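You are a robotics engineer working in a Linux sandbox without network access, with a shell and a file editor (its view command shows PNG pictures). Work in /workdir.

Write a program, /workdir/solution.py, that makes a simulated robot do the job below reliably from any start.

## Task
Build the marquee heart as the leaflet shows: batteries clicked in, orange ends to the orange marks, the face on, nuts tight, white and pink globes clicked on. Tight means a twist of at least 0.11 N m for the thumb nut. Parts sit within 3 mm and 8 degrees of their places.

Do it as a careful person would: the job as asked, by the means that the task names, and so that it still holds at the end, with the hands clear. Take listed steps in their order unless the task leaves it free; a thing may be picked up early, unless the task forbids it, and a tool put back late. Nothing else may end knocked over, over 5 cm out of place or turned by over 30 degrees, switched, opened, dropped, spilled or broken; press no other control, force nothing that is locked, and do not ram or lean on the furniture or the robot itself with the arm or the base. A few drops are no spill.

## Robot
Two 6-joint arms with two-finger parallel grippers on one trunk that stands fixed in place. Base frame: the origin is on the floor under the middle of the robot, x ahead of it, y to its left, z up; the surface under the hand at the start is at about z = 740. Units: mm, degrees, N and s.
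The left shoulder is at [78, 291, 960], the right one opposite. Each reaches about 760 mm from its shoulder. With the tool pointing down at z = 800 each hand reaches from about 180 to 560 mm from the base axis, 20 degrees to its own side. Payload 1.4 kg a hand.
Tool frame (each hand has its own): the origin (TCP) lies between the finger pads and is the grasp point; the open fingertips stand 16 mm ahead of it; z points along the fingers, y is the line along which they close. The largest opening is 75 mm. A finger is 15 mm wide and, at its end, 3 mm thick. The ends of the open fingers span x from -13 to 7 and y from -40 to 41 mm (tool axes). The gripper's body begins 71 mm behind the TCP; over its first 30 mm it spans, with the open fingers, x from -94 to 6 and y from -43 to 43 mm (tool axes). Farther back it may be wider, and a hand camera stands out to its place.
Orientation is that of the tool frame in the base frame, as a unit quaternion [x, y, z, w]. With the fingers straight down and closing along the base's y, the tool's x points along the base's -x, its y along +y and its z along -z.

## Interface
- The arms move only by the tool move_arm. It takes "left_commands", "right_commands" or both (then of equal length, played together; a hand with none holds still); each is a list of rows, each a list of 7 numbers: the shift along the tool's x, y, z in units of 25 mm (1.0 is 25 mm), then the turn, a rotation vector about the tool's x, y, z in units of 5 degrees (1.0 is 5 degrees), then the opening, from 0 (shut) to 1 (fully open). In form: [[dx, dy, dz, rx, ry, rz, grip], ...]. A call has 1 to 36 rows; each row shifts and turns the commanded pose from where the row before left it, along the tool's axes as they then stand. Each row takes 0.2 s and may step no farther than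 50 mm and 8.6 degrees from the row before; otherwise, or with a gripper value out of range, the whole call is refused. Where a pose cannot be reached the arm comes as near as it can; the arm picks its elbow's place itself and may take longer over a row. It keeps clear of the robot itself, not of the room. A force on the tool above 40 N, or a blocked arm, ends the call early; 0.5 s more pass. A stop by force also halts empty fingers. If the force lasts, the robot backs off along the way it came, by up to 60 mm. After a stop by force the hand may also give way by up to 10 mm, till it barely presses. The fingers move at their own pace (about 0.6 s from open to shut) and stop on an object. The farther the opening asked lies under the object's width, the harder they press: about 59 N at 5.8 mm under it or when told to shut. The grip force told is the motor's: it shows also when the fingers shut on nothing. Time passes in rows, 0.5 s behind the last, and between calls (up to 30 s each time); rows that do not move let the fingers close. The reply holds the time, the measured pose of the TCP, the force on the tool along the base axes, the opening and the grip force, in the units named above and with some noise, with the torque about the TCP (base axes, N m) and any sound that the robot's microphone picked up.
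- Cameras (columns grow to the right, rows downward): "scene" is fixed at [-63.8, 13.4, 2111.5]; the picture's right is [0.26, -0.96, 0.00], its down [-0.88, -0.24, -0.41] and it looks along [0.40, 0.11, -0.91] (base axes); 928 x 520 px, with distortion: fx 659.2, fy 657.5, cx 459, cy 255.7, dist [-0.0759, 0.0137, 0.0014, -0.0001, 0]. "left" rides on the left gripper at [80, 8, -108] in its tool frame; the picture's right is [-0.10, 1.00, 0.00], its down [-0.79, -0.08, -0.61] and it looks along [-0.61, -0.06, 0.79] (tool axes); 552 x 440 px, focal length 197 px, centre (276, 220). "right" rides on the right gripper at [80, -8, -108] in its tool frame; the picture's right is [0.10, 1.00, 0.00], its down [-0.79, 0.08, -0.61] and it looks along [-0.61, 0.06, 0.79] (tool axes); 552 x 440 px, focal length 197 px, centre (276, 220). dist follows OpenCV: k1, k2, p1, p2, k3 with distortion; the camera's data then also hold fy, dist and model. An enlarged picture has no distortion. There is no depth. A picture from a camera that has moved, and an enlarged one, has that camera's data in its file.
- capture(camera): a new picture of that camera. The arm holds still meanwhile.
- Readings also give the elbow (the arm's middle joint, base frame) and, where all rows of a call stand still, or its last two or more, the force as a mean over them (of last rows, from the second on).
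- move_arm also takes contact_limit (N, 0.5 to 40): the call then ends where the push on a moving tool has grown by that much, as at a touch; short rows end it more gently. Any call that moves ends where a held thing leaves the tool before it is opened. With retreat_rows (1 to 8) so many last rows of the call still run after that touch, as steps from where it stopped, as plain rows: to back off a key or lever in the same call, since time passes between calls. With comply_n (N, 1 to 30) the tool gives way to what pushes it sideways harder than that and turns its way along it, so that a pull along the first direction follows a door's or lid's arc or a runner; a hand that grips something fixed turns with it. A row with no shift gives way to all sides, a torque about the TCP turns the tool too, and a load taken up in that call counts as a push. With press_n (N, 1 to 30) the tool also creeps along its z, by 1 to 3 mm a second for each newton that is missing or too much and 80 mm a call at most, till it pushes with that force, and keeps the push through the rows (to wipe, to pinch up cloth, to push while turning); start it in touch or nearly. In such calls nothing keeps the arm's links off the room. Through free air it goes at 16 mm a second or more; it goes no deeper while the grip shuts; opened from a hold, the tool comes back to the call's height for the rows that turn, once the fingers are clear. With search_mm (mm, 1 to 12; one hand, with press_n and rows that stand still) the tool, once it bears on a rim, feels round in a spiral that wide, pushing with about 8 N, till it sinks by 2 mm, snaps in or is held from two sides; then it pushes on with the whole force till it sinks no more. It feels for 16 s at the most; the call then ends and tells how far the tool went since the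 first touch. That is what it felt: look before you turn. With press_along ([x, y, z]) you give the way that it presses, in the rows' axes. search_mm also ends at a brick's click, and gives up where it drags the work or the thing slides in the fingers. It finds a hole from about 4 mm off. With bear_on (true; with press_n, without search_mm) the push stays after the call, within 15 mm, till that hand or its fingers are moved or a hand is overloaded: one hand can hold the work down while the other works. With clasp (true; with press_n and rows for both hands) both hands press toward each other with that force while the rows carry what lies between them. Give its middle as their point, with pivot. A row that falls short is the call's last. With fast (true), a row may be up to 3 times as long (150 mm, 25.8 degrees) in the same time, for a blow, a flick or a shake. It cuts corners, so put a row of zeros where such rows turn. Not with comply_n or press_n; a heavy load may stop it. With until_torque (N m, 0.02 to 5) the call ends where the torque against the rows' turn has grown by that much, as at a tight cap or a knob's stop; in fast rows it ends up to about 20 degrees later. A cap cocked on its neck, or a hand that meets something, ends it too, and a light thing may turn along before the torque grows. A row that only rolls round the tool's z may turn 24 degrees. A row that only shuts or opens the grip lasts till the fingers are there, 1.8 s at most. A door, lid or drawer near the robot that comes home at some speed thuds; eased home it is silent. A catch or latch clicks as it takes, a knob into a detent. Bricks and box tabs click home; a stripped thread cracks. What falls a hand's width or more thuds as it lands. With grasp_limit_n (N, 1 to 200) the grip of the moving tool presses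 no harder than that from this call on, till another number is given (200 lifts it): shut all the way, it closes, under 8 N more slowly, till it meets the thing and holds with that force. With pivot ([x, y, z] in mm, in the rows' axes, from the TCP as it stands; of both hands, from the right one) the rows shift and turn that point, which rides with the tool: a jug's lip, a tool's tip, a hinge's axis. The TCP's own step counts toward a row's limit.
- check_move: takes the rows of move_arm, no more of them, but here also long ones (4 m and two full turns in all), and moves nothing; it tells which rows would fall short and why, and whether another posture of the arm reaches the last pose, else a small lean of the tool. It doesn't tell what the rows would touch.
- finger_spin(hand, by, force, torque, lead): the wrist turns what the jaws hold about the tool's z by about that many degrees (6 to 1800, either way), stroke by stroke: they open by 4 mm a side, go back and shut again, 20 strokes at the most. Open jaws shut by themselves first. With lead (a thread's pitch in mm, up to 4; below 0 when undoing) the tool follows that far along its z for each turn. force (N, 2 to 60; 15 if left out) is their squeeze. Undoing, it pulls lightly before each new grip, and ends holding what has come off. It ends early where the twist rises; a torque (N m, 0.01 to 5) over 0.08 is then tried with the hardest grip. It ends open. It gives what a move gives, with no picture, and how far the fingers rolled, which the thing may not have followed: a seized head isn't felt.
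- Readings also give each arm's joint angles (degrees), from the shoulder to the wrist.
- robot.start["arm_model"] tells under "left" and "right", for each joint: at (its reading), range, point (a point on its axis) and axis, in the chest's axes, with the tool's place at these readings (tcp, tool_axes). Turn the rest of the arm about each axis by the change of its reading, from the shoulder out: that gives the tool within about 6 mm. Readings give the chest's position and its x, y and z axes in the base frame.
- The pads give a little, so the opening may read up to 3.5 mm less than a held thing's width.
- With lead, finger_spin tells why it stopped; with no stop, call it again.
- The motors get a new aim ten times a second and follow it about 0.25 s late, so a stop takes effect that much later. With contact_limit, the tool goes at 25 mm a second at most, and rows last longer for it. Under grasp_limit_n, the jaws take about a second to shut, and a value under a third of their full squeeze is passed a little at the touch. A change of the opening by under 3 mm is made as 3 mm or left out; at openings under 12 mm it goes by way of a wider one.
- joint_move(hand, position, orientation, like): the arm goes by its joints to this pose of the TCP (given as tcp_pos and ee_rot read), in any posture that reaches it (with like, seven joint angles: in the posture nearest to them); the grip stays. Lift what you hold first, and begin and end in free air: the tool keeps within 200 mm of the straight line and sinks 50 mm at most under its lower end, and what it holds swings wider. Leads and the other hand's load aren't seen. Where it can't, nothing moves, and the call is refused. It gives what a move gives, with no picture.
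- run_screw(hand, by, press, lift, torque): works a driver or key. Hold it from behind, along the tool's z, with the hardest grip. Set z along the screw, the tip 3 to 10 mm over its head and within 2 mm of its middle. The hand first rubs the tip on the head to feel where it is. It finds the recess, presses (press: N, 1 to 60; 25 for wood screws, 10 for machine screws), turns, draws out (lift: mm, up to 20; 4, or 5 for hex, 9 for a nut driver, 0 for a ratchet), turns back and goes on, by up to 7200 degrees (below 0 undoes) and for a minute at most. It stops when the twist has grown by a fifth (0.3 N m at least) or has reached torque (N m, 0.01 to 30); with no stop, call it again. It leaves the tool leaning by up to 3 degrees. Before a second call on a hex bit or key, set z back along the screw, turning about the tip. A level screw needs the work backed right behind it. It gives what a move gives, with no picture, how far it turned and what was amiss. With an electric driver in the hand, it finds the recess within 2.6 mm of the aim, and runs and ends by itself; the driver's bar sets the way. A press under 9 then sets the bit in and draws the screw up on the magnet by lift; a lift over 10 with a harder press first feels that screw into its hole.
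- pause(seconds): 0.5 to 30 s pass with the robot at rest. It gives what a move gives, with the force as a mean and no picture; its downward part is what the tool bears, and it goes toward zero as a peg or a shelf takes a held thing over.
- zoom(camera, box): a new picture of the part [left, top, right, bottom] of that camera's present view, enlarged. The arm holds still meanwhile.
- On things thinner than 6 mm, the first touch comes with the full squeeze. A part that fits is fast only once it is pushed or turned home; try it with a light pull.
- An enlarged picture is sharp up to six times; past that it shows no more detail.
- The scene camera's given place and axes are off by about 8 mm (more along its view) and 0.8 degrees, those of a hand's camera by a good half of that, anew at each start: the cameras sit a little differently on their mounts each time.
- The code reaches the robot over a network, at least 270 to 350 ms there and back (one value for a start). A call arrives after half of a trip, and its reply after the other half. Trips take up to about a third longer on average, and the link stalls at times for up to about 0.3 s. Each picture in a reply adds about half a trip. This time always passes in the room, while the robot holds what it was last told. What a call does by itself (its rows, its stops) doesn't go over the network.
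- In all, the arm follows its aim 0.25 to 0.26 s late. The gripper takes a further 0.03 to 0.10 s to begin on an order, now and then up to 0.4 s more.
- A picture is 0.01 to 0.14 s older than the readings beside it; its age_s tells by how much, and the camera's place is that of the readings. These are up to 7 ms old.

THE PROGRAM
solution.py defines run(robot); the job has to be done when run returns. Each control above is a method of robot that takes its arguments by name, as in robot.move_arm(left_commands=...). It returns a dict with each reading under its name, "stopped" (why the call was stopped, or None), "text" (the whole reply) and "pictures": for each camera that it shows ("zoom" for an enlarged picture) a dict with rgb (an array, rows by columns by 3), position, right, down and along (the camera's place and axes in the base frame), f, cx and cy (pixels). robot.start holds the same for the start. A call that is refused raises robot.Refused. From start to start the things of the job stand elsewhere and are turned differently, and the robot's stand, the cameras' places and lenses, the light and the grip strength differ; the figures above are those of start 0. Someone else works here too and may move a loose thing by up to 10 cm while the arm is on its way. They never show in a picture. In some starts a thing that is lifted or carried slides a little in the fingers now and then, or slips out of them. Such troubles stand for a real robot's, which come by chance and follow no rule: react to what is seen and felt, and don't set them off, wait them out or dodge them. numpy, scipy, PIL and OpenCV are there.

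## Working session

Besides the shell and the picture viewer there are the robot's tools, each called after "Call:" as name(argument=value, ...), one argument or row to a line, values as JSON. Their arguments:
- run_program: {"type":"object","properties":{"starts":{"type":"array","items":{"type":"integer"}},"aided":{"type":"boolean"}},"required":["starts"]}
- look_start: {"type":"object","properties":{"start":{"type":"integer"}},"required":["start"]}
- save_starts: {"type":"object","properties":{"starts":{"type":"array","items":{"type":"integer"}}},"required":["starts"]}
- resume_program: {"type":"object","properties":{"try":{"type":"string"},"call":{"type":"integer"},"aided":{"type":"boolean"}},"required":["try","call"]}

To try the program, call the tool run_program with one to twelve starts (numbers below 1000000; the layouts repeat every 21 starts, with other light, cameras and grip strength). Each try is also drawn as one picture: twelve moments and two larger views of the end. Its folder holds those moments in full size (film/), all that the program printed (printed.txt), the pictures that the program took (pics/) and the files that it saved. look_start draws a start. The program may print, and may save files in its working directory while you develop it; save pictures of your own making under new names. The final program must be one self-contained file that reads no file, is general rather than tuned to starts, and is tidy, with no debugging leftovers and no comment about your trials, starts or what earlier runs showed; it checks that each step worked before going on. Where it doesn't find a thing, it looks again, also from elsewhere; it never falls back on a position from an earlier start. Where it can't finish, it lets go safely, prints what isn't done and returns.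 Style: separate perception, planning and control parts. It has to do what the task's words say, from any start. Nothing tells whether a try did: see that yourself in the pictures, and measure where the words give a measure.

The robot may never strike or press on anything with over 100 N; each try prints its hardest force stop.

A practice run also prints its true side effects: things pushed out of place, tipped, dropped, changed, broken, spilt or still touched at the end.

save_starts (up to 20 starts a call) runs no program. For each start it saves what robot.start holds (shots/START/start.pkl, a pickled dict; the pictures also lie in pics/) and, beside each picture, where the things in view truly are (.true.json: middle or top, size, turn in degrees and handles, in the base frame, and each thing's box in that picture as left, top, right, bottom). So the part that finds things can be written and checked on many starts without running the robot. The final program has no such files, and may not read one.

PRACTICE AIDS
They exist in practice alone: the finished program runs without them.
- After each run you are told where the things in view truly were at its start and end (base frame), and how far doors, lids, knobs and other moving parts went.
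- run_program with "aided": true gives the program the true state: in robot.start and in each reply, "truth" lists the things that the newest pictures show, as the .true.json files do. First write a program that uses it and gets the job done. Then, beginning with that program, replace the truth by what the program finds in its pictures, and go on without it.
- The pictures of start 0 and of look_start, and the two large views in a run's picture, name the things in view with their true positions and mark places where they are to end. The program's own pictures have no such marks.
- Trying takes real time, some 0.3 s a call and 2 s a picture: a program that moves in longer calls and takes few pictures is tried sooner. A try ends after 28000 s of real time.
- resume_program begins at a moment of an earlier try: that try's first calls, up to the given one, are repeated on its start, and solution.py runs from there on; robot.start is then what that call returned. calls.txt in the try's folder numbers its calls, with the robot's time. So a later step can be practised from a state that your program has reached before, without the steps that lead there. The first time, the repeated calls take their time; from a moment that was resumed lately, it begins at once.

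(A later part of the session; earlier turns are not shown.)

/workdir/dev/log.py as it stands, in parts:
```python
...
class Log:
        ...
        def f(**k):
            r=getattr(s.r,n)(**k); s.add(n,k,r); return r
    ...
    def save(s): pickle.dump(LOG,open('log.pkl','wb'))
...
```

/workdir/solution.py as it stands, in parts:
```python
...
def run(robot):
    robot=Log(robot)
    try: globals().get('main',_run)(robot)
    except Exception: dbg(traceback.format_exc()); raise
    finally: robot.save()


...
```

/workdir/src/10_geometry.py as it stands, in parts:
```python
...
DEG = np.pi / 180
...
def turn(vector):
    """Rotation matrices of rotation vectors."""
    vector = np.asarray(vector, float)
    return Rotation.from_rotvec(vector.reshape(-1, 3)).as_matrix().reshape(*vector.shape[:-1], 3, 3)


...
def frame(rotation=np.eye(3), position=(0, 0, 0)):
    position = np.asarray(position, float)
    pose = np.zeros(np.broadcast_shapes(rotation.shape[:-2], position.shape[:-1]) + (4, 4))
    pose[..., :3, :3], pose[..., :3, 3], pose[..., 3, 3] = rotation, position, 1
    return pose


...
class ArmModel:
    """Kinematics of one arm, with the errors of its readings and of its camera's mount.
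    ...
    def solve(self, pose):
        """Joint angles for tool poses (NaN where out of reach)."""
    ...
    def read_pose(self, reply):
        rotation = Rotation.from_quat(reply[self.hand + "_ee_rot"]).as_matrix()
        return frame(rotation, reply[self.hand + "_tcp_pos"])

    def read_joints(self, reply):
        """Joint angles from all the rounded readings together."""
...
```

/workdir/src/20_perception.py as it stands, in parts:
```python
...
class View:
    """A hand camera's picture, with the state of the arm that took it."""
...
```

Call:
run_program(
  starts=[0,3,8,12,17,26,31,35],
  aided=true,
)

```text
start 0: the program crashed; ended at 148 s after 87 calls; force stops 0; side effects: none; picture: runs/011_start0/film.png
truly, at the start (base frame, mm): heart back box middle [556.0, 187.0, 758.0], turned 93.0 degrees; red heart face middle [478.0, 476.0, 749.0], turned 71.0 degrees; white globe middle [335.0, 189.0, 752.0], turned 165.0 degrees; pink globe middle [493.0, -180.0, 760.0], turned 10.0 degrees; white globe middle [470.0, 33.0, 752.0], turned 81.0 degrees; pink globe middle [401.0, -79.0, 760.0], turned 93.0 degrees; white globe middle [396.0, 126.0, 752.0], turned 163.0 degrees; pink globe middle [421.0, -294.0, 752.0], turned -86.0 degrees; white globe middle [330.0, -107.0, 752.0], turned -143.0 degrees; pink globe middle [362.0, -216.0, 752.0], turned -124.0 degrees; white globe middle [377.0, 256.0, 752.0], turned -19.0 degrees; pink globe middle [356.0, -269.0, 752.0], turned -180.0 degrees; white globe middle [742.0, -119.0, 752.0], turned -42.0 degrees; pink globe middle [500.0, -37.0, 759.0], turned -5.0 degrees; battery middle [386.0, 19.0, 755.0], turned 0.0 degrees; battery middle [386.0, -25.0, 755.0], turned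 0.0 degrees
truly, at the end (base frame, mm): heart back box middle [556.0, 187.0, 758.0], turned 93.0 degrees; red heart face middle [478.0, 476.0, 749.0], turned 71.0 degrees; white globe middle [335.0, 189.0, 752.0], turned 165.0 degrees; pink globe middle [493.0, -180.0, 760.0], turned 10.0 degrees; white globe middle [470.0, 33.0, 752.0], turned 81.0 degrees; pink globe middle [401.0, -79.0, 760.0], turned 93.0 degrees; white globe middle [396.0, 126.0, 752.0], turned 163.0 degrees; pink globe middle [421.0, -294.0, 752.0], turned -86.0 degrees; white globe middle [330.0, -107.0, 752.0], turned -143.0 degrees; pink globe middle [362.0, -216.0, 752.0], turned -124.0 degrees; white globe middle [377.0, 256.0, 752.0], turned -19.0 degrees; pink globe middle [356.0, -269.0, 752.0], turned -180.0 degrees; white globe middle [742.0, -119.0, 752.0], turned -42.0 degrees; pink globe middle [500.0, -37.0, 759.0], turned -5.0 degrees; battery middle [386.0, 19.0, 755.0], turned 0.0 degrees; battery middle [386.0, -25.0, 755.0], turned 0.0 degrees
Traceback (most recent call last):
  File "solution.py", line 572, in run
    try: globals().get('main',_run)(robot)
         ~~~~~~~~~~~~~~~~~~~~~~~~~~^^^^^^^
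  File "solution.py", line 602, in main
    chosen=[int(np.argmin((rot(P)@d)[:,2]+abs(cost-.5)*.1))]
                ~~~~~~~~~^^^^^^^^^^^^^^^^^^^^^^^^^^^^^^^^^
ValueError: attempt to get argmin of an empty sequence

start 3: the program crashed; ended at 150 s after 82 calls; force stops 0; side effects: none; picture: runs/011_start3/film.png
truly, at the start (base frame, mm): heart back box middle [465.0, 140.0, 758.0], turned -90.0 degrees; red heart face middle [515.0, 477.0, 749.0], turned -109.0 degrees; white globe middle [629.0, -310.0, 752.0], turned -36.0 degrees; pink globe middle [706.0, 39.0, 752.0], turned 19.0 degrees; white globe middle [361.0, -271.0, 752.0], turned -52.0 degrees; pink globe middle [477.0, -68.0, 759.0], turned 144.0 degrees; white globe middle [431.0, -77.0, 758.0], turned 48.0 degrees; pink globe middle [535.0, -175.0, 760.0], turned -68.0 degrees; white globe middle [693.0, -205.0, 752.0], turned -66.0 degrees; pink globe middle [634.0, -229.0, 752.0], turned -174.0 degrees; white globe middle [419.0, -248.0, 751.0], turned 18.0 degrees; pink globe middle [619.0, 187.0, 752.0], turned 38.0 degrees; white globe middle [460.0, -162.0, 760.0], turned 116.0 degrees; pink globe middle [331.0, 34.0, 752.0], turned -4.0 degrees; battery middle [386.0, 19.0, 755.0], turned 0.0 degrees; battery middle [386.0, -25.0, 755.0], turned 0.0 degrees
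truly, at the end (base frame, mm): heart back box middle [465.0, 140.0, 758.0], turned -90.0 degrees; red heart face middle [515.0, 477.0, 749.0], turned -109.0 degrees; white globe middle [629.0, -310.0, 752.0], turned -36.0 degrees; pink globe middle [706.0, 39.0, 752.0], turned 19.0 degrees; white globe middle [361.0, -271.0, 752.0], turned -52.0 degrees; pink globe middle [477.0, -68.0, 759.0], turned 144.0 degrees; white globe middle [431.0, -77.0, 758.0], turned 48.0 degrees; pink globe middle [535.0, -175.0, 760.0], turned -68.0 degrees; white globe middle [693.0, -205.0, 752.0], turned -66.0 degrees; pink globe middle [634.0, -229.0, 752.0], turned -174.0 degrees; white globe middle [419.0, -248.0, 751.0], turned 18.0 degrees; pink globe middle [619.0, 187.0, 752.0], turned 38.0 degrees; white globe middle [460.0, -162.0, 760.0], turned 116.0 degrees; pink globe middle [331.0, 34.0, 752.0], turned -4.0 degrees; battery middle [386.0, 19.0, 755.0], turned 0.0 degrees; battery middle [386.0, -25.0, 755.0], turned 0.0 degrees
Traceback (most recent call last):
  File "solution.py", line 572, in run
    try: globals().get('main',_run)(robot)
         ~~~~~~~~~~~~~~~~~~~~~~~~~~^^^^^^^
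  File "solution.py", line 602, in main
    chosen=[int(np.argmin((rot(P)@d)[:,2]+abs(cost-.5)*.1))]
                ~~~~~~~~~^^^^^^^^^^^^^^^^^^^^^^^^^^^^^^^^^
ValueError: attempt to get argmin of an empty sequence

start 8: the program crashed; ended at 83 s after 43 calls; force stops 0; side effects: none; picture: runs/011_start8/film.png
truly, at the start (base frame, mm): heart back box middle [415.0, -10.0, 758.0], turned -90.0 degrees; red heart face middle [424.0, 329.0, 749.0], turned -132.0 degrees; white globe middle [271.0, -106.0, 752.0], turned 151.0 degrees; pink globe middle [315.0, -238.0, 760.0], turned 176.0 degrees; white globe middle [513.0, -401.0, 752.0], turned -113.0 degrees; pink globe middle [310.0, -313.0, 760.0], turned 20.0 degrees; white globe middle [605.0, -168.0, 752.0], turned 100.0 degrees; pink globe middle [379.0, -455.0, 752.0], turned -57.0 degrees; white globe middle [370.0, -329.0, 760.0], turned -153.0 degrees; pink globe middle [494.0, -204.0, 760.0], turned -156.0 degrees; white globe middle [595.0, -105.0, 752.0], turned -176.0 degrees; pink globe middle [636.0, -251.0, 752.0], turned 121.0 degrees; white globe middle [576.0, -247.0, 752.0], turned 78.0 degrees; pink globe middle [608.0, -42.0, 752.0], turned 126.0 degrees; battery middle [336.0, -131.0, 755.0], turned 0.0 degrees; battery middle [336.0, -175.0, 755.0], turned 0.0 degrees
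truly, at the end (base frame, mm): heart back box middle [415.0, -10.0, 758.0], turned -90.0 degrees; red heart face middle [424.0, 329.0, 749.0], turned -132.0 degrees; white globe middle [271.0, -106.0, 752.0], turned 151.0 degrees; pink globe middle [315.0, -238.0, 760.0], turned 176.0 degrees; white globe middle [513.0, -401.0, 752.0], turned -113.0 degrees; pink globe middle [310.0, -313.0, 760.0], turned 20.0 degrees; white globe middle [605.0, -168.0, 752.0], turned 100.0 degrees; pink globe middle [379.0, -455.0, 752.0], turned -57.0 degrees; white globe middle [370.0, -329.0, 760.0], turned -153.0 degrees; pink globe middle [494.0, -204.0, 760.0], turned -156.0 degrees; white globe middle [595.0, -105.0, 752.0], turned -176.0 degrees; pink globe middle [636.0, -251.0, 752.0], turned 121.0 degrees; white globe middle [576.0, -247.0, 752.0], turned 78.0 degrees; pink globe middle [608.0, -42.0, 752.0], turned 126.0 degrees; battery middle [336.0, -131.0, 755.0], turned 0.0 degrees; battery middle [336.0, -175.0, 755.0], turned 0.0 degrees
Traceback (most recent call last):
  File "solution.py", line 572, in run
    try: globals().get('main',_run)(robot)
         ~~~~~~~~~~~~~~~~~~~~~~~~~~^^^^^^^
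  File "solution.py", line 616, in main
    park(A)
    ~~~~^^^
  File "solution.py", line 585, in park
    def park(A): go(A,A.model.forward(np.array([15*A.model.sign,-20,112,78,0,0])*DEG))
                 ~~^^^^^^^^^^^^^^^^^^^^^^^^^^^^^^^^^^^^^^^^^^^^^^^^^^^^^^^^^^^^^^^^^^^
  File "solution.py", line 584, in go
    def go(A,P): A.follow(np.concatenate([paced(route(A.model,relief,pts,A.pose,P),40),[P]]))
                                                ~~~~~^^^^^^^^^^^^^^^^^^^^^^^^^^^^^
  File "solution.py", line 431, in route
    raise Failed("there is no free way")
<run_path>.Failed: there is no free way

start 12: the program crashed; ended at 0 s after 0 calls; force stops 0; side effects: none; picture: runs/011_start12/film.png
truly, at the start (base frame, mm): heart back box middle [512.0, 153.0, 758.0], turned -110.0 degrees; red heart face middle [618.0, 483.0, 749.0], turned 166.0 degrees; white globe middle [672.0, -81.0, 752.0], turned 102.0 degrees; pink globe middle [663.0, -146.0, 752.0], turned 87.0 degrees; white globe middle [537.0, -186.0, 760.0], turned -14.0 degrees; pink globe middle [647.0, -230.0, 752.0], turned 139.0 degrees; white globe middle [569.0, -101.0, 761.0], turned -80.0 degrees; pink globe middle [369.0, -236.0, 760.0], turned -50.0 degrees; white globe middle [461.0, -207.0, 760.0], turned 156.0 degrees; pink globe middle [585.0, -169.0, 760.0], turned 34.0 degrees; white globe middle [621.0, -60.0, 752.0], turned -129.0 degrees; pink globe middle [327.0, -150.0, 752.0], turned -14.0 degrees; white globe middle [495.0, -305.0, 752.0], turned -172.0 degrees; pink globe middle [658.0, -291.0, 752.0], turned -99.0 degrees; battery middle [386.0, -31.0, 755.0], turned 0.0 degrees; battery middle [386.0, -75.0, 755.0], turned 0.0 degrees
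truly, at the end (base frame, mm): heart back box middle [512.0, 153.0, 758.0], turned -110.0 degrees; red heart face middle [618.0, 483.0, 749.0], turned 166.0 degrees; white globe middle [672.0, -81.0, 752.0], turned 102.0 degrees; pink globe middle [663.0, -146.0, 752.0], turned 87.0 degrees; white globe middle [537.0, -186.0, 760.0], turned -14.0 degrees; pink globe middle [647.0, -230.0, 752.0], turned 139.0 degrees; white globe middle [569.0, -101.0, 761.0], turned -80.0 degrees; pink globe middle [369.0, -236.0, 760.0], turned -50.0 degrees; white globe middle [461.0, -207.0, 760.0], turned 156.0 degrees; pink globe middle [585.0, -169.0, 760.0], turned 34.0 degrees; white globe middle [621.0, -60.0, 752.0], turned -129.0 degrees; pink globe middle [327.0, -150.0, 752.0], turned -14.0 degrees; white globe middle [495.0, -305.0, 752.0], turned -172.0 degrees; pink globe middle [658.0, -291.0, 752.0], turned -99.0 degrees; battery middle [386.0, -31.0, 755.0], turned 0.0 degrees; battery middle [386.0, -75.0, 755.0], turned 0.0 degrees
Traceback (most recent call last):
  File "solution.py", line 572, in run
    try: globals().get('main',_run)(robot)
         ~~~~~~~~~~~~~~~~~~~~~~~~~~^^^^^^^
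  File "solution.py", line 587, in main
    park(R); rng=np.random.default_rng(0)
    ~~~~^^^
  File "solution.py", line 585, in park
    def park(A): go(A,A.model.forward(np.array([15*A.model.sign,-20,112,78,0,0])*DEG))
                 ~~^^^^^^^^^^^^^^^^^^^^^^^^^^^^^^^^^^^^^^^^^^^^^^^^^^^^^^^^^^^^^^^^^^^
  File "solution.py", line 584, in go
    def go(A,P): A.follow(np.concatenate([paced(route(A.model,relief,pts,A.pose,P),40),[P]]))
                                                ~~~~~^^^^^^^^^^^^^^^^^^^^^^^^^^^^^
  File "solution.py", line 431, in route
    raise Failed("there is no free way")
<run_path>.Failed: there is no free way

start 17: the program crashed; ended at 139 s after 78 calls; force stops 0; side effects: none; picture: runs/011_start17/film.png
truly, at the start (base frame, mm): heart back box middle [527.0, 134.0, 758.0], turned 90.0 degrees; red heart face middle [556.0, 447.0, 749.0], turned -141.0 degrees; white globe middle [468.0, -83.0, 764.0], turned -88.0 degrees; pink globe middle [460.0, -247.0, 760.0], turned 69.0 degrees; white globe middle [448.0, -344.0, 752.0], turned 13.0 degrees; pink globe middle [481.0, -123.0, 760.0], turned -8.0 degrees; white globe middle [713.0, -181.0, 752.0], turned -10.0 degrees; pink globe middle [535.0, -338.0, 752.0], turned 11.0 degrees; white globe middle [658.0, -269.0, 752.0], turned 18.0 degrees; pink globe middle [615.0, -149.0, 752.0], turned 23.0 degrees; white globe middle [433.0, -146.0, 751.0], turned -35.0 degrees; pink globe middle [382.0, 114.0, 752.0], turned 155.0 degrees; white globe middle [649.0, -199.0, 752.0], turned -168.0 degrees; pink globe middle [382.0, -315.0, 752.0], turned -25.0 degrees; battery middle [386.0, -31.0, 755.0], turned 0.0 degrees; battery middle [386.0, -75.0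, 755.0], turned 0.0 degrees
truly, at the end (base frame, mm): heart back box middle [527.0, 134.0, 758.0], turned 90.0 degrees; red heart face middle [556.0, 447.0, 749.0], turned -141.0 degrees; white globe middle [468.0, -83.0, 764.0], turned -88.0 degrees; pink globe middle [460.0, -247.0, 760.0], turned 69.0 degrees; white globe middle [448.0, -344.0, 752.0], turned 13.0 degrees; pink globe middle [481.0, -123.0, 760.0], turned -8.0 degrees; white globe middle [713.0, -181.0, 752.0], turned -10.0 degrees; pink globe middle [535.0, -338.0, 752.0], turned 11.0 degrees; white globe middle [658.0, -269.0, 752.0], turned 18.0 degrees; pink globe middle [615.0, -149.0, 752.0], turned 23.0 degrees; white globe middle [433.0, -146.0, 751.0], turned -35.0 degrees; pink globe middle [382.0, 114.0, 752.0], turned 155.0 degrees; white globe middle [649.0, -199.0, 752.0], turned -168.0 degrees; pink globe middle [382.0, -315.0, 752.0], turned -25.0 degrees; battery middle [386.0, -31.0, 755.0], turned 0.0 degrees; battery middle [386.0, -75.0, 755.0], turned 0.0 degrees
Traceback (most recent call last):
  File "solution.py", line 572, in run
    try: globals().get('main',_run)(robot)
         ~~~~~~~~~~~~~~~~~~~~~~~~~~^^^^^^^
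  File "solution.py", line 602, in main
    chosen=[int(np.argmin((rot(P)@d)[:,2]+abs(cost-.5)*.1))]
                ~~~~~~~~~^^^^^^^^^^^^^^^^^^^^^^^^^^^^^^^^^
ValueError: attempt to get argmin of an empty sequence

start 26: the program ran to its end; ended at 199 s after 99 calls; force stops 0; side effects: none; picture: runs/011_start26/film.png
truly, at the start (base frame, mm): heart back box middle [415.0, 40.0, 758.0], turned -90.0 degrees; red heart face middle [444.0, 350.0, 749.0], turned -47.0 degrees; white globe middle [564.0, -16.0, 752.0], turned 8.0 degrees; pink globe middle [340.0, -360.0, 752.0], turned 170.0 degrees; white globe middle [569.0, 108.0, 752.0], turned 36.0 degrees; pink globe middle [662.0, -195.0, 752.0], turned 172.0 degrees; white globe middle [295.0, -343.0, 752.0], turned 76.0 degrees; pink globe middle [431.0, -201.0, 760.0], turned 8.0 degrees; white globe middle [274.0, -215.0, 752.0], turned -26.0 degrees; pink globe middle [638.0, -269.0, 752.0], turned 171.0 degrees; white globe middle [383.0, -172.0, 757.0], turned 42.0 degrees; pink globe middle [587.0, -115.0, 752.0], turned -6.0 degrees; white globe middle [487.0, -246.0, 760.0], turned -142.0 degrees; pink globe middle [275.0, -70.0, 752.0], turned 87.0 degrees; battery middle [336.0, -81.0, 755.0], turned 0.0 degrees; battery middle [336.0, -125.0, 755.0], turned 0.0 degrees
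truly, at the end (base frame, mm): heart back box middle [415.0, 40.0, 758.0], turned -90.0 degrees; red heart face middle [444.0, 350.0, 749.0], turned -47.0 degrees; white globe middle [564.0, -16.0, 752.0], turned 8.0 degrees; pink globe middle [340.0, -360.0, 752.0], turned 170.0 degrees; white globe middle [569.0, 108.0, 752.0], turned 36.0 degrees; pink globe middle [662.0, -195.0, 752.0], turned 172.0 degrees; white globe middle [295.0, -343.0, 752.0], turned 76.0 degrees; pink globe middle [431.0, -201.0, 760.0], turned 8.0 degrees; white globe middle [274.0, -215.0, 752.0], turned -26.0 degrees; pink globe middle [638.0, -269.0, 752.0], turned 171.0 degrees; white globe middle [383.0, -172.0, 757.0], turned 42.0 degrees; pink globe middle [587.0, -115.0, 752.0], turned -6.0 degrees; white globe middle [487.0, -246.0, 760.0], turned -142.0 degrees; pink globe middle [275.0, -70.0, 752.0], turned 87.0 degrees; battery middle [336.0, -81.0, 755.0], turned 0.0 degrees; battery middle [336.0, -125.0, 755.0], turned 0.0 degrees

start 31: the program ran to its end; ended at 185 s after 97 calls; force stops 0; side effects: none; picture: runs/011_start31/film.png
truly, at the start (base frame, mm): heart back box middle [465.0, -10.0, 758.0], turned -90.0 degrees; red heart face middle [464.0, 318.0, 749.0], turned 100.0 degrees; white globe middle [480.0, 143.0, 752.0], turned -72.0 degrees; pink globe middle [545.0, -298.0, 760.0], turned 160.0 degrees; white globe middle [499.0, -309.0, 760.0], turned -61.0 degrees; pink globe middle [709.0, -281.0, 752.0], turned 141.0 degrees; white globe middle [494.0, -442.0, 752.0], turned -127.0 degrees; pink globe middle [327.0, -134.0, 752.0], turned 169.0 degrees; white globe middle [557.0, -396.0, 752.0], turned 27.0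 degrees; pink globe middle [635.0, -178.0, 752.0], turned 82.0 degrees; white globe middle [408.0, -460.0, 752.0], turned 168.0 degrees; pink globe middle [391.0, -363.0, 753.0], turned -120.0 degrees; white globe middle [635.0, -15.0, 752.0], turned 172.0 degrees; pink globe middle [649.0, -339.0, 752.0], turned -48.0 degrees; battery middle [386.0, -131.0, 755.0], turned 0.0 degrees; battery middle [386.0, -175.0, 755.0], turned 0.0 degrees
truly, at the end (base frame, mm): heart back box middle [465.0, -10.0, 758.0], turned -90.0 degrees; red heart face middle [464.0, 318.0, 749.0], turned 100.0 degrees; white globe middle [480.0, 143.0, 752.0], turned -72.0 degrees; pink globe middle [545.0, -298.0, 760.0], turned 160.0 degrees; white globe middle [499.0, -309.0, 760.0], turned -61.0 degrees; pink globe middle [709.0, -281.0, 752.0], turned 141.0 degrees; white globe middle [494.0, -442.0, 752.0], turned -127.0 degrees; pink globe middle [327.0, -134.0, 752.0], turned 169.0 degrees; white globe middle [557.0, -396.0, 752.0], turned 27.0 degrees; pink globe middle [635.0, -178.0, 752.0], turned 82.0 degrees; white globe middle [408.0, -460.0, 752.0], turned 168.0 degrees; pink globe middle [391.0, -363.0, 753.0], turned -120.0 degrees; white globe middle [635.0, -15.0, 752.0], turned 172.0 degrees; pink globe middle [649.0, -339.0, 752.0], turned -48.0 degrees; battery middle [386.0, -131.0, 755.0], turned 0.0 degrees; battery middle [386.0, -175.0, 755.0], turned 0.0 degrees

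start 35: the program ran to its end; ended at 181 s after 100 calls; force stops 0; side effects: none; picture: runs/011_start35/film.png
truly, at the start (base frame, mm): heart back box middle [415.0, 90.0, 758.0], turned -90.0 degrees; red heart face middle [449.0, 392.0, 749.0], turned -106.0 degrees; white globe middle [702.0, -267.0, 752.0], turned -2.0 degrees; pink globe middle [352.0, -245.0, 760.0], turned -23.0 degrees; white globe middle [318.0, -323.0, 752.0], turned -109.0 degrees; pink globe middle [286.0, -168.0, 752.0], turned -151.0 degrees; white globe middle [588.0, -193.0, 752.0], turned -60.0 degrees; pink globe middle [464.0, -317.0, 751.0], turned 143.0 degrees; white globe middle [634.0, 52.0, 752.0], turned -166.0 degrees; pink globe middle [458.0, -377.0, 752.0], turned 76.0 degrees; white globe middle [439.0, -182.0, 760.0], turned 113.0 degrees; pink globe middle [544.0, -40.0, 754.0], turned 174.0 degrees; white globe middle [267.0, 47.0, 752.0], turned -116.0 degrees; pink globe middle [393.0, -118.0, 760.0], turned 140.0 degrees; battery middle [336.0, -31.0, 755.0], turned 0.0 degrees; battery middle [336.0, -75.0, 755.0], turned 0.0 degrees
truly, at the end (base frame, mm): heart back box middle [415.0, 90.0, 758.0], turned -90.0 degrees; red heart face middle [449.0, 392.0, 749.0], turned -106.0 degrees; white globe middle [702.0, -267.0, 752.0], turned -2.0 degrees; pink globe middle [352.0, -245.0, 760.0], turned -23.0 degrees; white globe middle [318.0, -323.0, 752.0], turned -109.0 degrees; pink globe middle [286.0, -168.0, 752.0], turned -151.0 degrees; white globe middle [588.0, -193.0, 752.0], turned -60.0 degrees; pink globe middle [464.0, -317.0, 751.0], turned 143.0 degrees; white globe middle [634.0, 52.0, 752.0], turned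 -166.0 degrees; pink globe middle [458.0, -377.0, 752.0], turned 76.0 degrees; white globe middle [439.0, -182.0, 760.0], turned 113.0 degrees; pink globe middle [544.0, -40.0, 754.0], turned 174.0 degrees; white globe middle [267.0, 47.0, 752.0], turned -116.0 degrees; pink globe middle [393.0, -118.0, 760.0], turned 140.0 degrees; battery middle [336.0, -31.0, 755.0], turned 0.0 degrees; battery middle [336.0, -75.0, 755.0], turned 0.0 degrees
```

```bash
cd /workdir; sed -i 's/except Exception: dbg(traceback.format_exc()); raise/except Exception as e: dbg(traceback.format_exc()); print("CRASH",repr(e))/' dev/log.py
cat >> dev/load.py <<'E'
def load_run(run,calibrated=False):
    d='/workdir/runs/'+run; log=pickle.load(open(d+'/log.pkl','rb')); st=log[0]['reply']
    models={h:ArmModel(h,st) for h in ('left','right')}; views=[]
    for n,e in enumerate(log):
        if 'view' in e:
            if calibrated is True or calibrated is False or n in calibrated: views.append(load_view(run,log,n,None if calibrated else models))
    return log,models,views
def load_view(run,log,n,models=None):
    e=log[n]; w=e['view']; (k,p),=e['reply']['pictures'].items(); p=dict(p)
    p['rgb']=np.array(Image.open(f'/workdir/runs/{run}/pics/{n:03d}_{k}.png'))
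    if models: m=models[w['hand']]
    else: m=ArmModel(w['hand'],log[0]['reply']); m.errors=w['errors']
    v=View(p,m,w['q'],w['slack'],w['opening']); v.n=n; v.tag=e['tag']; v.truth=e['reply'].get('truth'); v.run=run; return v
def sheet(images,out,cols=3,scale=1.0):
    h,w=images[0].shape[:2]; images=[np.ascontiguousarray(i if i.ndim==3 else np.dstack([i]*3)).astype(np.uint8) for i in images]
    images=[cv2.resize(i,(int(w*scale),int(h*scale)),interpolation=cv2.INTER_AREA) for i in images]
    images+=[images[0]*0]*(-len(images)%cols)
    Image.fromarray(np.vstack([np.hstack(images[i:i+cols]) for i in range(0,len(images),cols)])).save(out)
RUNS=['011_start%d'%s for s in (0,3,8,17,26,31,35)]
E
cat > /tmp/a.py <<'E'
exec(open('/workdir/dev/load.py').read())
log,M,V=load_run('011_start26')
sheet([v.rgb for v in V if v.tag=='survey'][3:]+[v.rgb for v in V if v.tag=='wide'][1::3][:3],'/tmp/m1.png',3,0.9)
for r in RUNS:
    log=pickle.load(open(f'runs/{r}/log.pkl','rb'))
    for h in ('left','right'):
        E=np.array([e['move']['miss'] for e in log if 'move' in e and e['move']['hand']==h]); print(r,h,len(E),E[:,:3].std(0),E[:,3:].std(0)/DEG,E[:,:3].mean(0))
print(log[-1]['real']-log[0]['real'])
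E
python /tmp/a.py
```

```text
Traceback (most recent call last):
  File "/tmp/a.py", line 2, in <module>
    log,M,V=load_run('011_start26')
            ~~~~~~~~^^^^^^^^^^^^^^^
  File "<string>", line 11, in load_run
  File "<string>", line 15, in load_view
FileNotFoundError: [Errno 2] No such file or directory: '/workdir/runs/011_start26/pics/003_left.png'
```

View /tmp/m1.png

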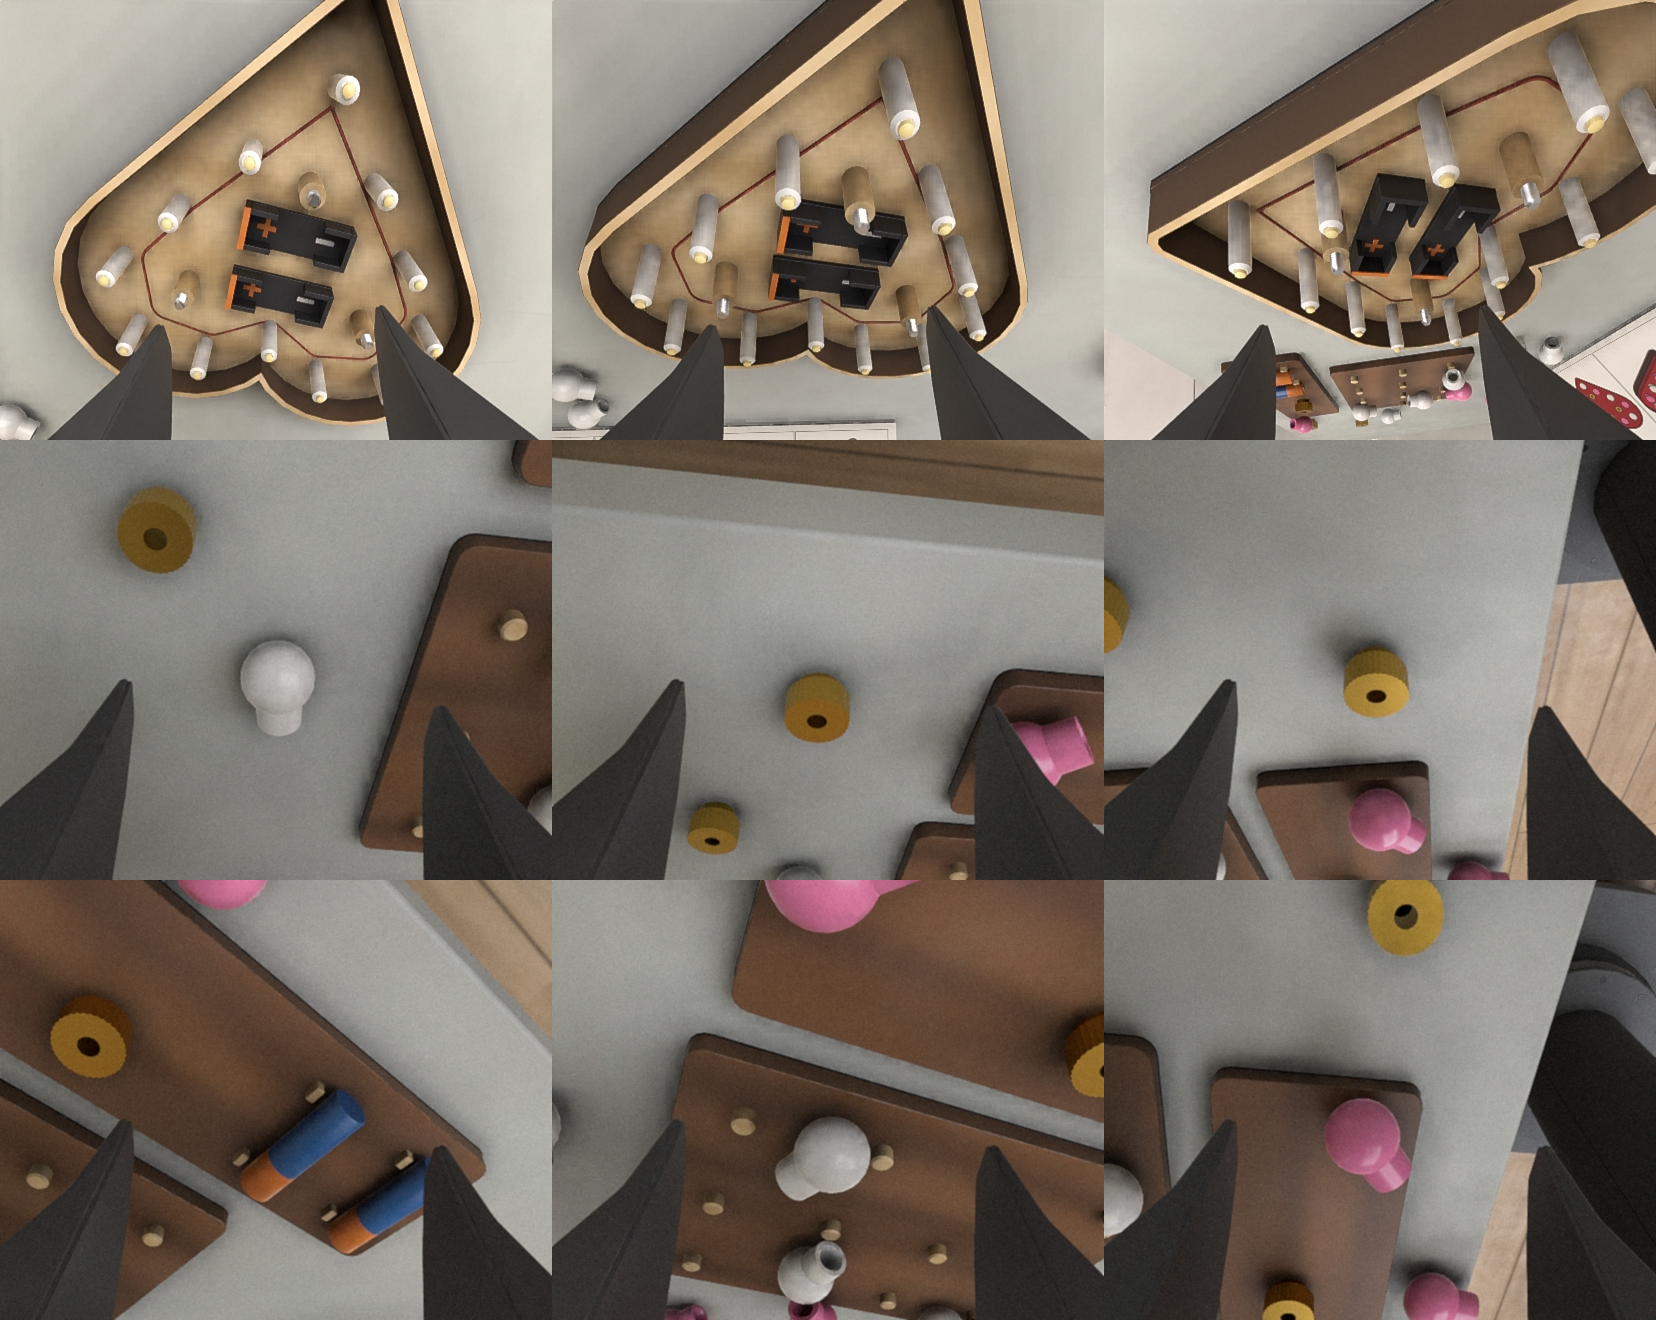

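```bash
cd /workdir; ls runs/011_start26/pics/*.png | xargs -n1 basename | tr '\n' ' '; ls runs/011_start26; python - <<'E'
import pickle
log=pickle.load(open('runs/011_start26/log.pkl','rb'))
print([n for n,e in enumerate(log) if 'view' in e]); print(log[3]['reply']['text'][:300]); print(log[3]['reply']['pictures'])
E
```

```text
000_left.png 000_right.png 000_scene.png 004_left.png 005_zoom.png 007_left.png 008_zoom.png 011_left.png 012_zoom.png 014_left.png 015_zoom.png 018_left.png 019_zoom.png 021_left.png 022_zoom.png 025_zoom.png 028_zoom.png 030_zoom.png 033_zoom.png 036_zoom.png 038_zoom.png 042_zoom.png 045_zoom.png 048_zoom.png 052_zoom.png 055_zoom.png 057_zoom.png 061_right.png 062_zoom.png 065_right.png 066_zoom.png 068_right.png 069_zoom.png 072_right.png 073_zoom.png 075_right.png 076_zoom.png 079_right.png 080_zoom.png 082_zoom.png 085_zoom.png 087_zoom.png 090_zoom.png 092_zoom.png 095_zoom.png 097_zoom.png 100_zoom.png 102_zoom.png 104_zoom.png 107_zoom.png 109_zoom.png 111_zoom.png 113_zoom.png 116_zoom.png 118_zoom.png 120_zoom.png calls.txt
dbg.txt
film
film.png
log.pkl
pics
printed.txt
solution.py
[3, 4, 6, 7, 9, 10, 12, 13, 15, 16, 18, 19, 21, 23, 25, 27, 29, 31, 34, 36, 38, 41, 43, 45, 48, 49, 51, 52, 54, 55, 57, 58, 60, 61, 63, 64, 66, 68, 70, 72, 74, 76, 78, 80, 82, 84, 86, 88, 90, 92, 94, 96, 98]
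taken
{'left': {'position': array([ 271. ,  425.5, 1073.2]), 'right': array([ 0.0955,  0.9954, -0.006 ]), 'down': array([ 0.858 , -0.0793,  0.5076]), 'along': array([ 0.5048, -0.0536, -0.8616]), 'f': 197.0, 'cx': 276.0, 'cy': 220.0, 'age_s': 0.043}}
```

```bash
cd /workdir; python - <<'E'
s=open('dev/load.py').read()
s=s.replace("""p['rgb']=np.array(Image.open(f'/workdir/runs/{run}/pics/{n:03d}_{k}.png'))""","""files=sorted((f for f in os.listdir(f'/workdir/runs/{run}/pics') if f.endswith('.png')),key=lambda f:int(f.split('_')[0]))
    files=[f for f in files if int(f.split('_')[0])>0]; i=sum(len(x['reply']['pictures']) for x in log[1:n])
    p['rgb']=np.array(Image.open(f'/workdir/runs/{run}/pics/{files[i]}'))""")
open('dev/load.py','w').write(s)
E
rm /tmp/m1.png; python /tmp/a.py
```

```text
011_start0 left 23 [0.93 0.8  1.9 ] [0.13 0.3  0.19] [0.1  0.49 0.39]
011_start0 right 15 [0.85 1.27 2.61] [0.2  0.25 0.14] [-0.51 -0.12 -0.56]
011_start3 left 21 [1.06 0.86 1.79] [0.2  0.21 0.17] [-0.33  0.16 -0.49]
011_start3 right 15 [1.14 1.02 1.68] [0.17 0.19 0.13] [ 0.05 -0.15 -1.03]
011_start8 left 17 [0.91 0.6  1.58] [0.19 0.25 0.19] [ 0.13 -0.15 -0.41]
011_start8 right 1 [0. 0. 0.] [0. 0. 0.] [-0.52  0.18 -0.19]
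011_start17 left 19 [0.75 0.65 1.44] [0.12 0.2  0.2 ] [-0.24  0.2  -0.72]
011_start17 right 15 [1.   0.72 2.02] [0.24 0.25 0.12] [-0.29  0.13 -0.78]
011_start26 left 19 [0.93 1.01 1.68] [0.21 0.29 0.18] [-0.13 -0.03  0.07]
011_start26 right 25 [2.32 1.86 2.66] [0.45 0.69 0.24] [-2.03  0.53  1.03]
011_start31 left 19 [0.6  0.85 1.41] [0.24 0.22 0.13] [-0.6   0.54  0.15]
011_start31 right 25 [0.92 0.87 2.49] [0.2  0.31 0.18] [-0.09 -0.62 -1.09]
011_start35 left 20 [1.16 0.87 1.84] [0.2  0.32 0.16] [ 0.01  0.28 -0.29]
011_start35 right 25 [0.78 0.9  1.51] [0.17 0.2  0.17] [-0.72 -0.14 -0.73]
125.72972297668457
```

View /tmp/m1.png

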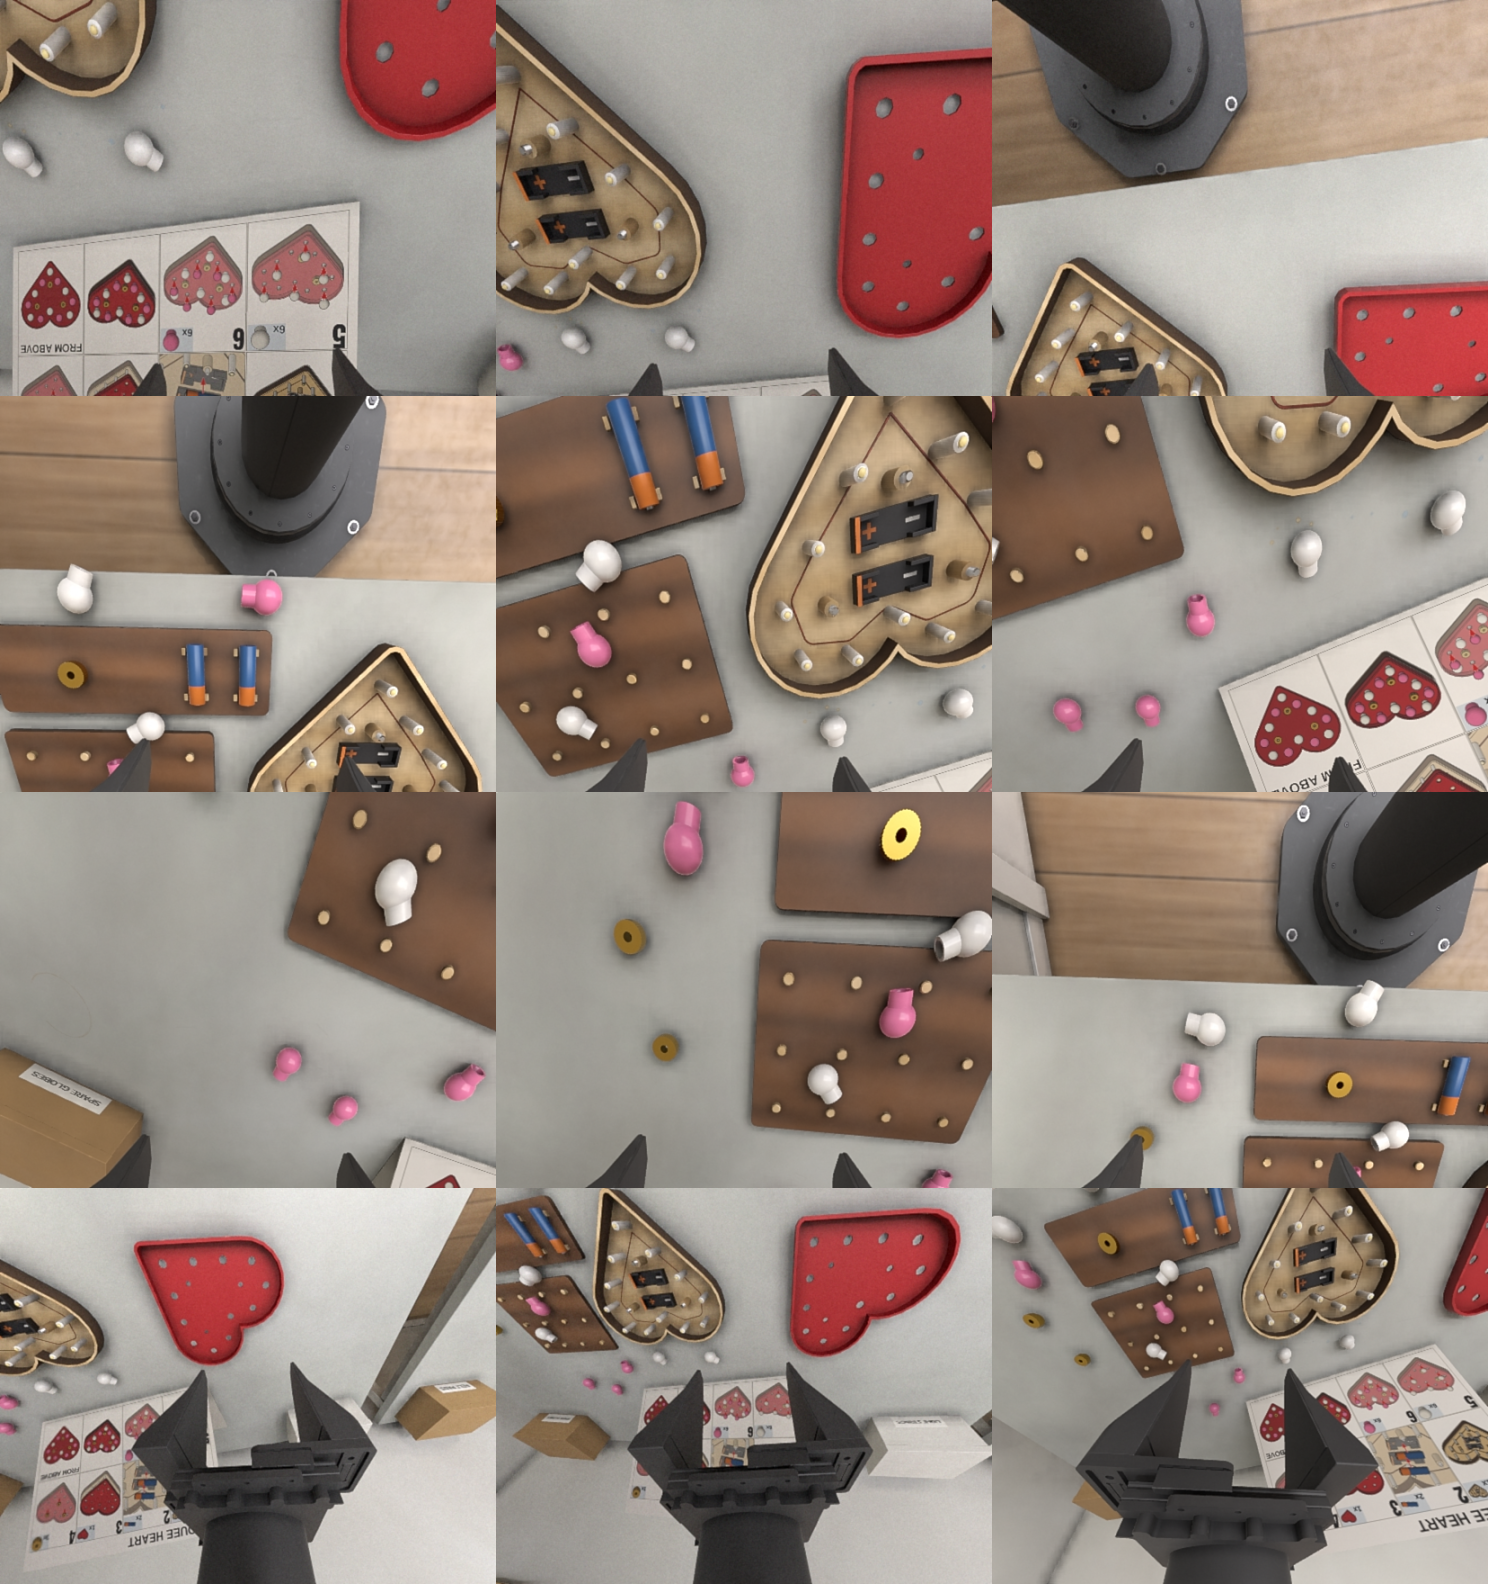

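```bash
cd /workdir; cat > /tmp/a.py <<'E'
exec(open('/workdir/dev/load.py').read())
log=pickle.load(open(f'runs/011_start26/log.pkl','rb'))
for n,e in enumerate(log):
    if 'move' in e and e['move']['hand']=='right' and n>60: m=e['move']; print(n,len(e['args']['right_commands']),m['miss'][:3],(m['aim']-m['q'])/DEG,(m['q']/DEG).round(0),e['reply']['stopped'],e['reply']['text'].split('time')[0][:100])
print(m['friction']/DEG)
E
python /tmp/a.py
```

```text
62 7 [-0.61  0.07 -0.32] [-0.08 -0.18  0.03 -0.17  0.12 -0.  ] [-3. 18. 91. 79. -1. -3.] None 
65 12 [ 4.88  1.28 -1.18] [ 0.1   0.63 -1.1   0.9   0.1   0.03] [26. 53. 46. 79. 24. 85.] None 
67 15 [-6.73 -4.39 -2.93] [ 0.05 -0.38  0.06 -0.9  -0.93 -0.52] [ 54.  63.  38.  76. -23.  38.] None 
69 20 [0.82 5.26 4.02] [-0.32  1.01 -0.95  0.9  -0.22 -0.31] [ 43.  59.  42.  80.  12. -92.] None 
71 13 [-5.23 -3.08  0.09] [-0.28  0.27  0.06 -0.9  -0.93 -0.55] [ 75.  57.  59.  80. -45. -99.] None 
73 18 [-6.06 -1.32 -0.33] [-0.38  0.48 -0.79 -0.49  0.02  0.11] [ 39.  37.  84.  42.  19. -49.] None 
75 24 [-3.92 -1.26  0.85] [-0.16  0.32 -0.09 -0.83 -0.42 -0.09] [ 54.  26.  90.  49. -19. 112.] None 
77 9 [-4.32  0.11  3.09] [-0.43  1.15 -0.47 -0.9   0.28 -0.24] [ 30.  24. 125.  -2.  17. 110.] None 
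79 34 [-3.1  -0.93  2.35] [-0.25  0.78  0.11 -0.9  -0.19 -0.67] [ 56.   6. 131.   9. -15. -98.] None 
81 14 [-1.83  2.48  2.02] [-0.18  0.74 -0.42 -0.37 -0.39  0.19] [ -6.  25. 114.  27.  -6. -97.] None 
83 8 [-2.52  1.42  2.5 ] [ 0.02  1.02 -0.3  -0.68 -0.41  0.05] [ -7.   2. 138.  39.   0. -97.] None 
85 12 [-2.82  1.85  5.02] [-0.17  1.2  -0.71 -0.4  -0.4  -0.47] [  13.   48.   80.   28.  -20. -111.] None 
87 8 [-2.85  0.91  0.44] [-0.15  0.32  0.16 -0.9  -0.93 -0.32] [  32.   42.  100.   40.  -44. -102.] None 
89 8 [-1.68  1.12  1.77] [-0.33  0.74 -0.38  0.06 -0.24 -0.17] [ 47.  25. 120.  56. -20. -84.] None 
91 7 [-3.18  1.92  2.93] [-0.42  0.99 -0.6  -0.19 -0.31 -0.24] [  27.   27.  105.   45.  -15. -108.] None 
93 8 [-2.12  1.61  2.25] [-0.39  0.73 -0.5   0.01 -0.11  0.05] [ 24.  23. 109.  46.   0. -81.] None 
95 8 [-1.38  2.7   3.67] [-0.23  0.79 -0.47  0.09 -0.46 -0.18] [ 23.  55.  58.  51.  -6. -67.] None 
97 8 [-0.64  0.97  6.93] [-0.1   1.13 -0.59  0.09 -0.07 -0.5 ] [ 28.  61.  44.  59.   8. -91.] None 
99 21 [-1.68  0.96  1.29] [ 0.21  0.45  0.01 -0.33 -0.53  0.54] [-15. -21. 112.  78.   1.  -1.] None 
[0.22 0.7  0.5  0.3  0.33 0.28]
```

```bash
cd /workdir; cat > /tmp/a.py <<'E'
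exec(open('/workdir/dev/load.py').read())
log=pickle.load(open(f'runs/011_start26/log.pkl','rb')); st=log[0]['reply']; m=ArmModel('right',st); cmd=m.read_pose(st); t=0
for n,e in enumerate(log):
    if 'right_commands' in e['args']:
        P=[]
        for row in e['args']['right_commands']: cmd=cmd@frame(turn(np.array(row[3:6])*5*DEG),np.array(row[:3])*25); P.append(cmd)
        Q=m.solve(np.array(P))/DEG; q=m.read_joints(e['reply'])/DEG
        if n<84: print(n,len(P),round(e['reply']['time']-t-0.2*len(P),1),'lag',Q[-1]-q,'laststep',(Q[-2]-Q[-3]).round(1),'maxq4',Q[:,3].max().round(0),'minq3',Q[:,2].min().round(0),'maxstep',abs(np.diff(Q,axis=0)).max().round(0))
    t=e['reply'].get('time',t)
E
python /tmp/a.py
```

```text
1 6 0.8 lag [-0.21 -0.04  0.03 -0.2   0.07  0.18] laststep [-1.7 -1.   0.3  0.1 -0.  -0.8] maxq4 78.0 minq3 103.0 maxstep 7.0
47 11 0.9 lag [ 0.05  0.38 -0.29  0.18  0.16  0.14] laststep [ 0.5  1.7 -2.2  0.8  0.1  0.2] maxq4 80.0 minq3 73.0 maxstep 9.0
50 7 2.1 lag [-0.26  0.27 -0.33  0.08  0.32 -0.07] laststep [-0.3  0.6 -1.1  0.2 -0.1  0.3] maxq4 80.0 minq3 49.0 maxstep 7.0
53 6 2.0 lag [-0.23 -0.08 -1.   -0.09  0.24  0.09] laststep [-0.3  0.3 -0.8 -0.4 -0.3 -0.2] maxq4 79.0 minq3 35.0 maxstep 5.0
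56 9 2.1 lag [-0.1   0.25 -0.63  0.29 -0.17  0.05] laststep [-0.2 -0.1  0.2 -0.1 -0.5 -1. ] maxq4 77.0 minq3 37.0 maxstep 7.0
59 7 2.0 lag [-0.08 -0.25 -0.31  0.23 -0.07  0.14] laststep [-0.3 -0.2  0.7  0.   0.3  0.3] maxq4 78.0 minq3 44.0 maxstep 7.0
62 7 2.1 lag [-0.07 -0.14  0.01 -0.15  0.1   0.02] laststep [-0.3 -0.4  0.7  0.1  0.2 -0.3] maxq4 79.0 minq3 69.0 maxstep 7.0
65 12 2.1 lag [ 0.09  0.69 -1.35  2.51  0.1   0.03] laststep [ 0.4  1.4 -2.2  0.8  0.4  1.4] maxq4 82.0 minq3 44.0 maxstep 11.0
67 15 1.4 lag [ 0.19 -0.71  0.36 -0.39 -0.46 -0.31] laststep [ 0.4 -0.   0.4 -0.4 -0.6 -0.6] maxq4 86.0 minq3 31.0 maxstep 5.0
69 20 1.5 lag [-0.22  0.62 -0.41  1.88  0.19 -0.2 ] laststep [-0.1 -0.   0.   0.   0.4 -1.4] maxq4 82.0 minq3 38.0 maxstep 8.0
71 13 1.4 lag [ 0.06 -0.31  0.15 -0.25 -0.44 -0.39] laststep [ 0.4 -0.2  0.8 -0.5 -1.  -0.3] maxq4 88.0 minq3 39.0 maxstep 6.0
73 18 1.5 lag [-0.19 -0.05 -0.51 -0.01  0.31  0.29] laststep [-0.4 -0.1  0.4 -0.5  0.6  0.4] maxq4 81.0 minq3 55.0 maxstep 5.0
75 24 1.4 lag [ 0.06 -0.1  -0.28  0.05 -0.07  0.14] laststep [ 0.3 -0.2  0.2  0.3 -0.3  1.5] maxq4 51.0 minq3 74.0 maxstep 9.0
77 9 1.5 lag [-0.22  0.34 -0.07 -0.23  0.46  0.02] laststep [-0.9  0.7  0.9 -2.3  1.4 -0.1] maxq4 47.0 minq3 93.0 maxstep 10.0
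79 34 1.7 lag [ 0.09 -0.04 -0.04 -0.05  0.02 -0.24] laststep [-0.2  0.7 -0.5  0.3  0.3  0.3] maxq4 17.0 minq3 112.0 maxstep 7.0
81 14 1.6 lag [-0.12  0.3  -0.12  0.02  0.01  0.25] laststep [-0.8  0.9 -1.2  0.6  0.1  0.1] maxq4 27.0 minq3 113.0 maxstep 7.0
83 8 1.5 lag [ 0.03  0.44 -0.2   0.04 -0.02 -0.04] laststep [-0.  -0.7  0.7  0.4  0.2 -0. ] maxq4 39.0 minq3 117.0 maxstep 5.0
```

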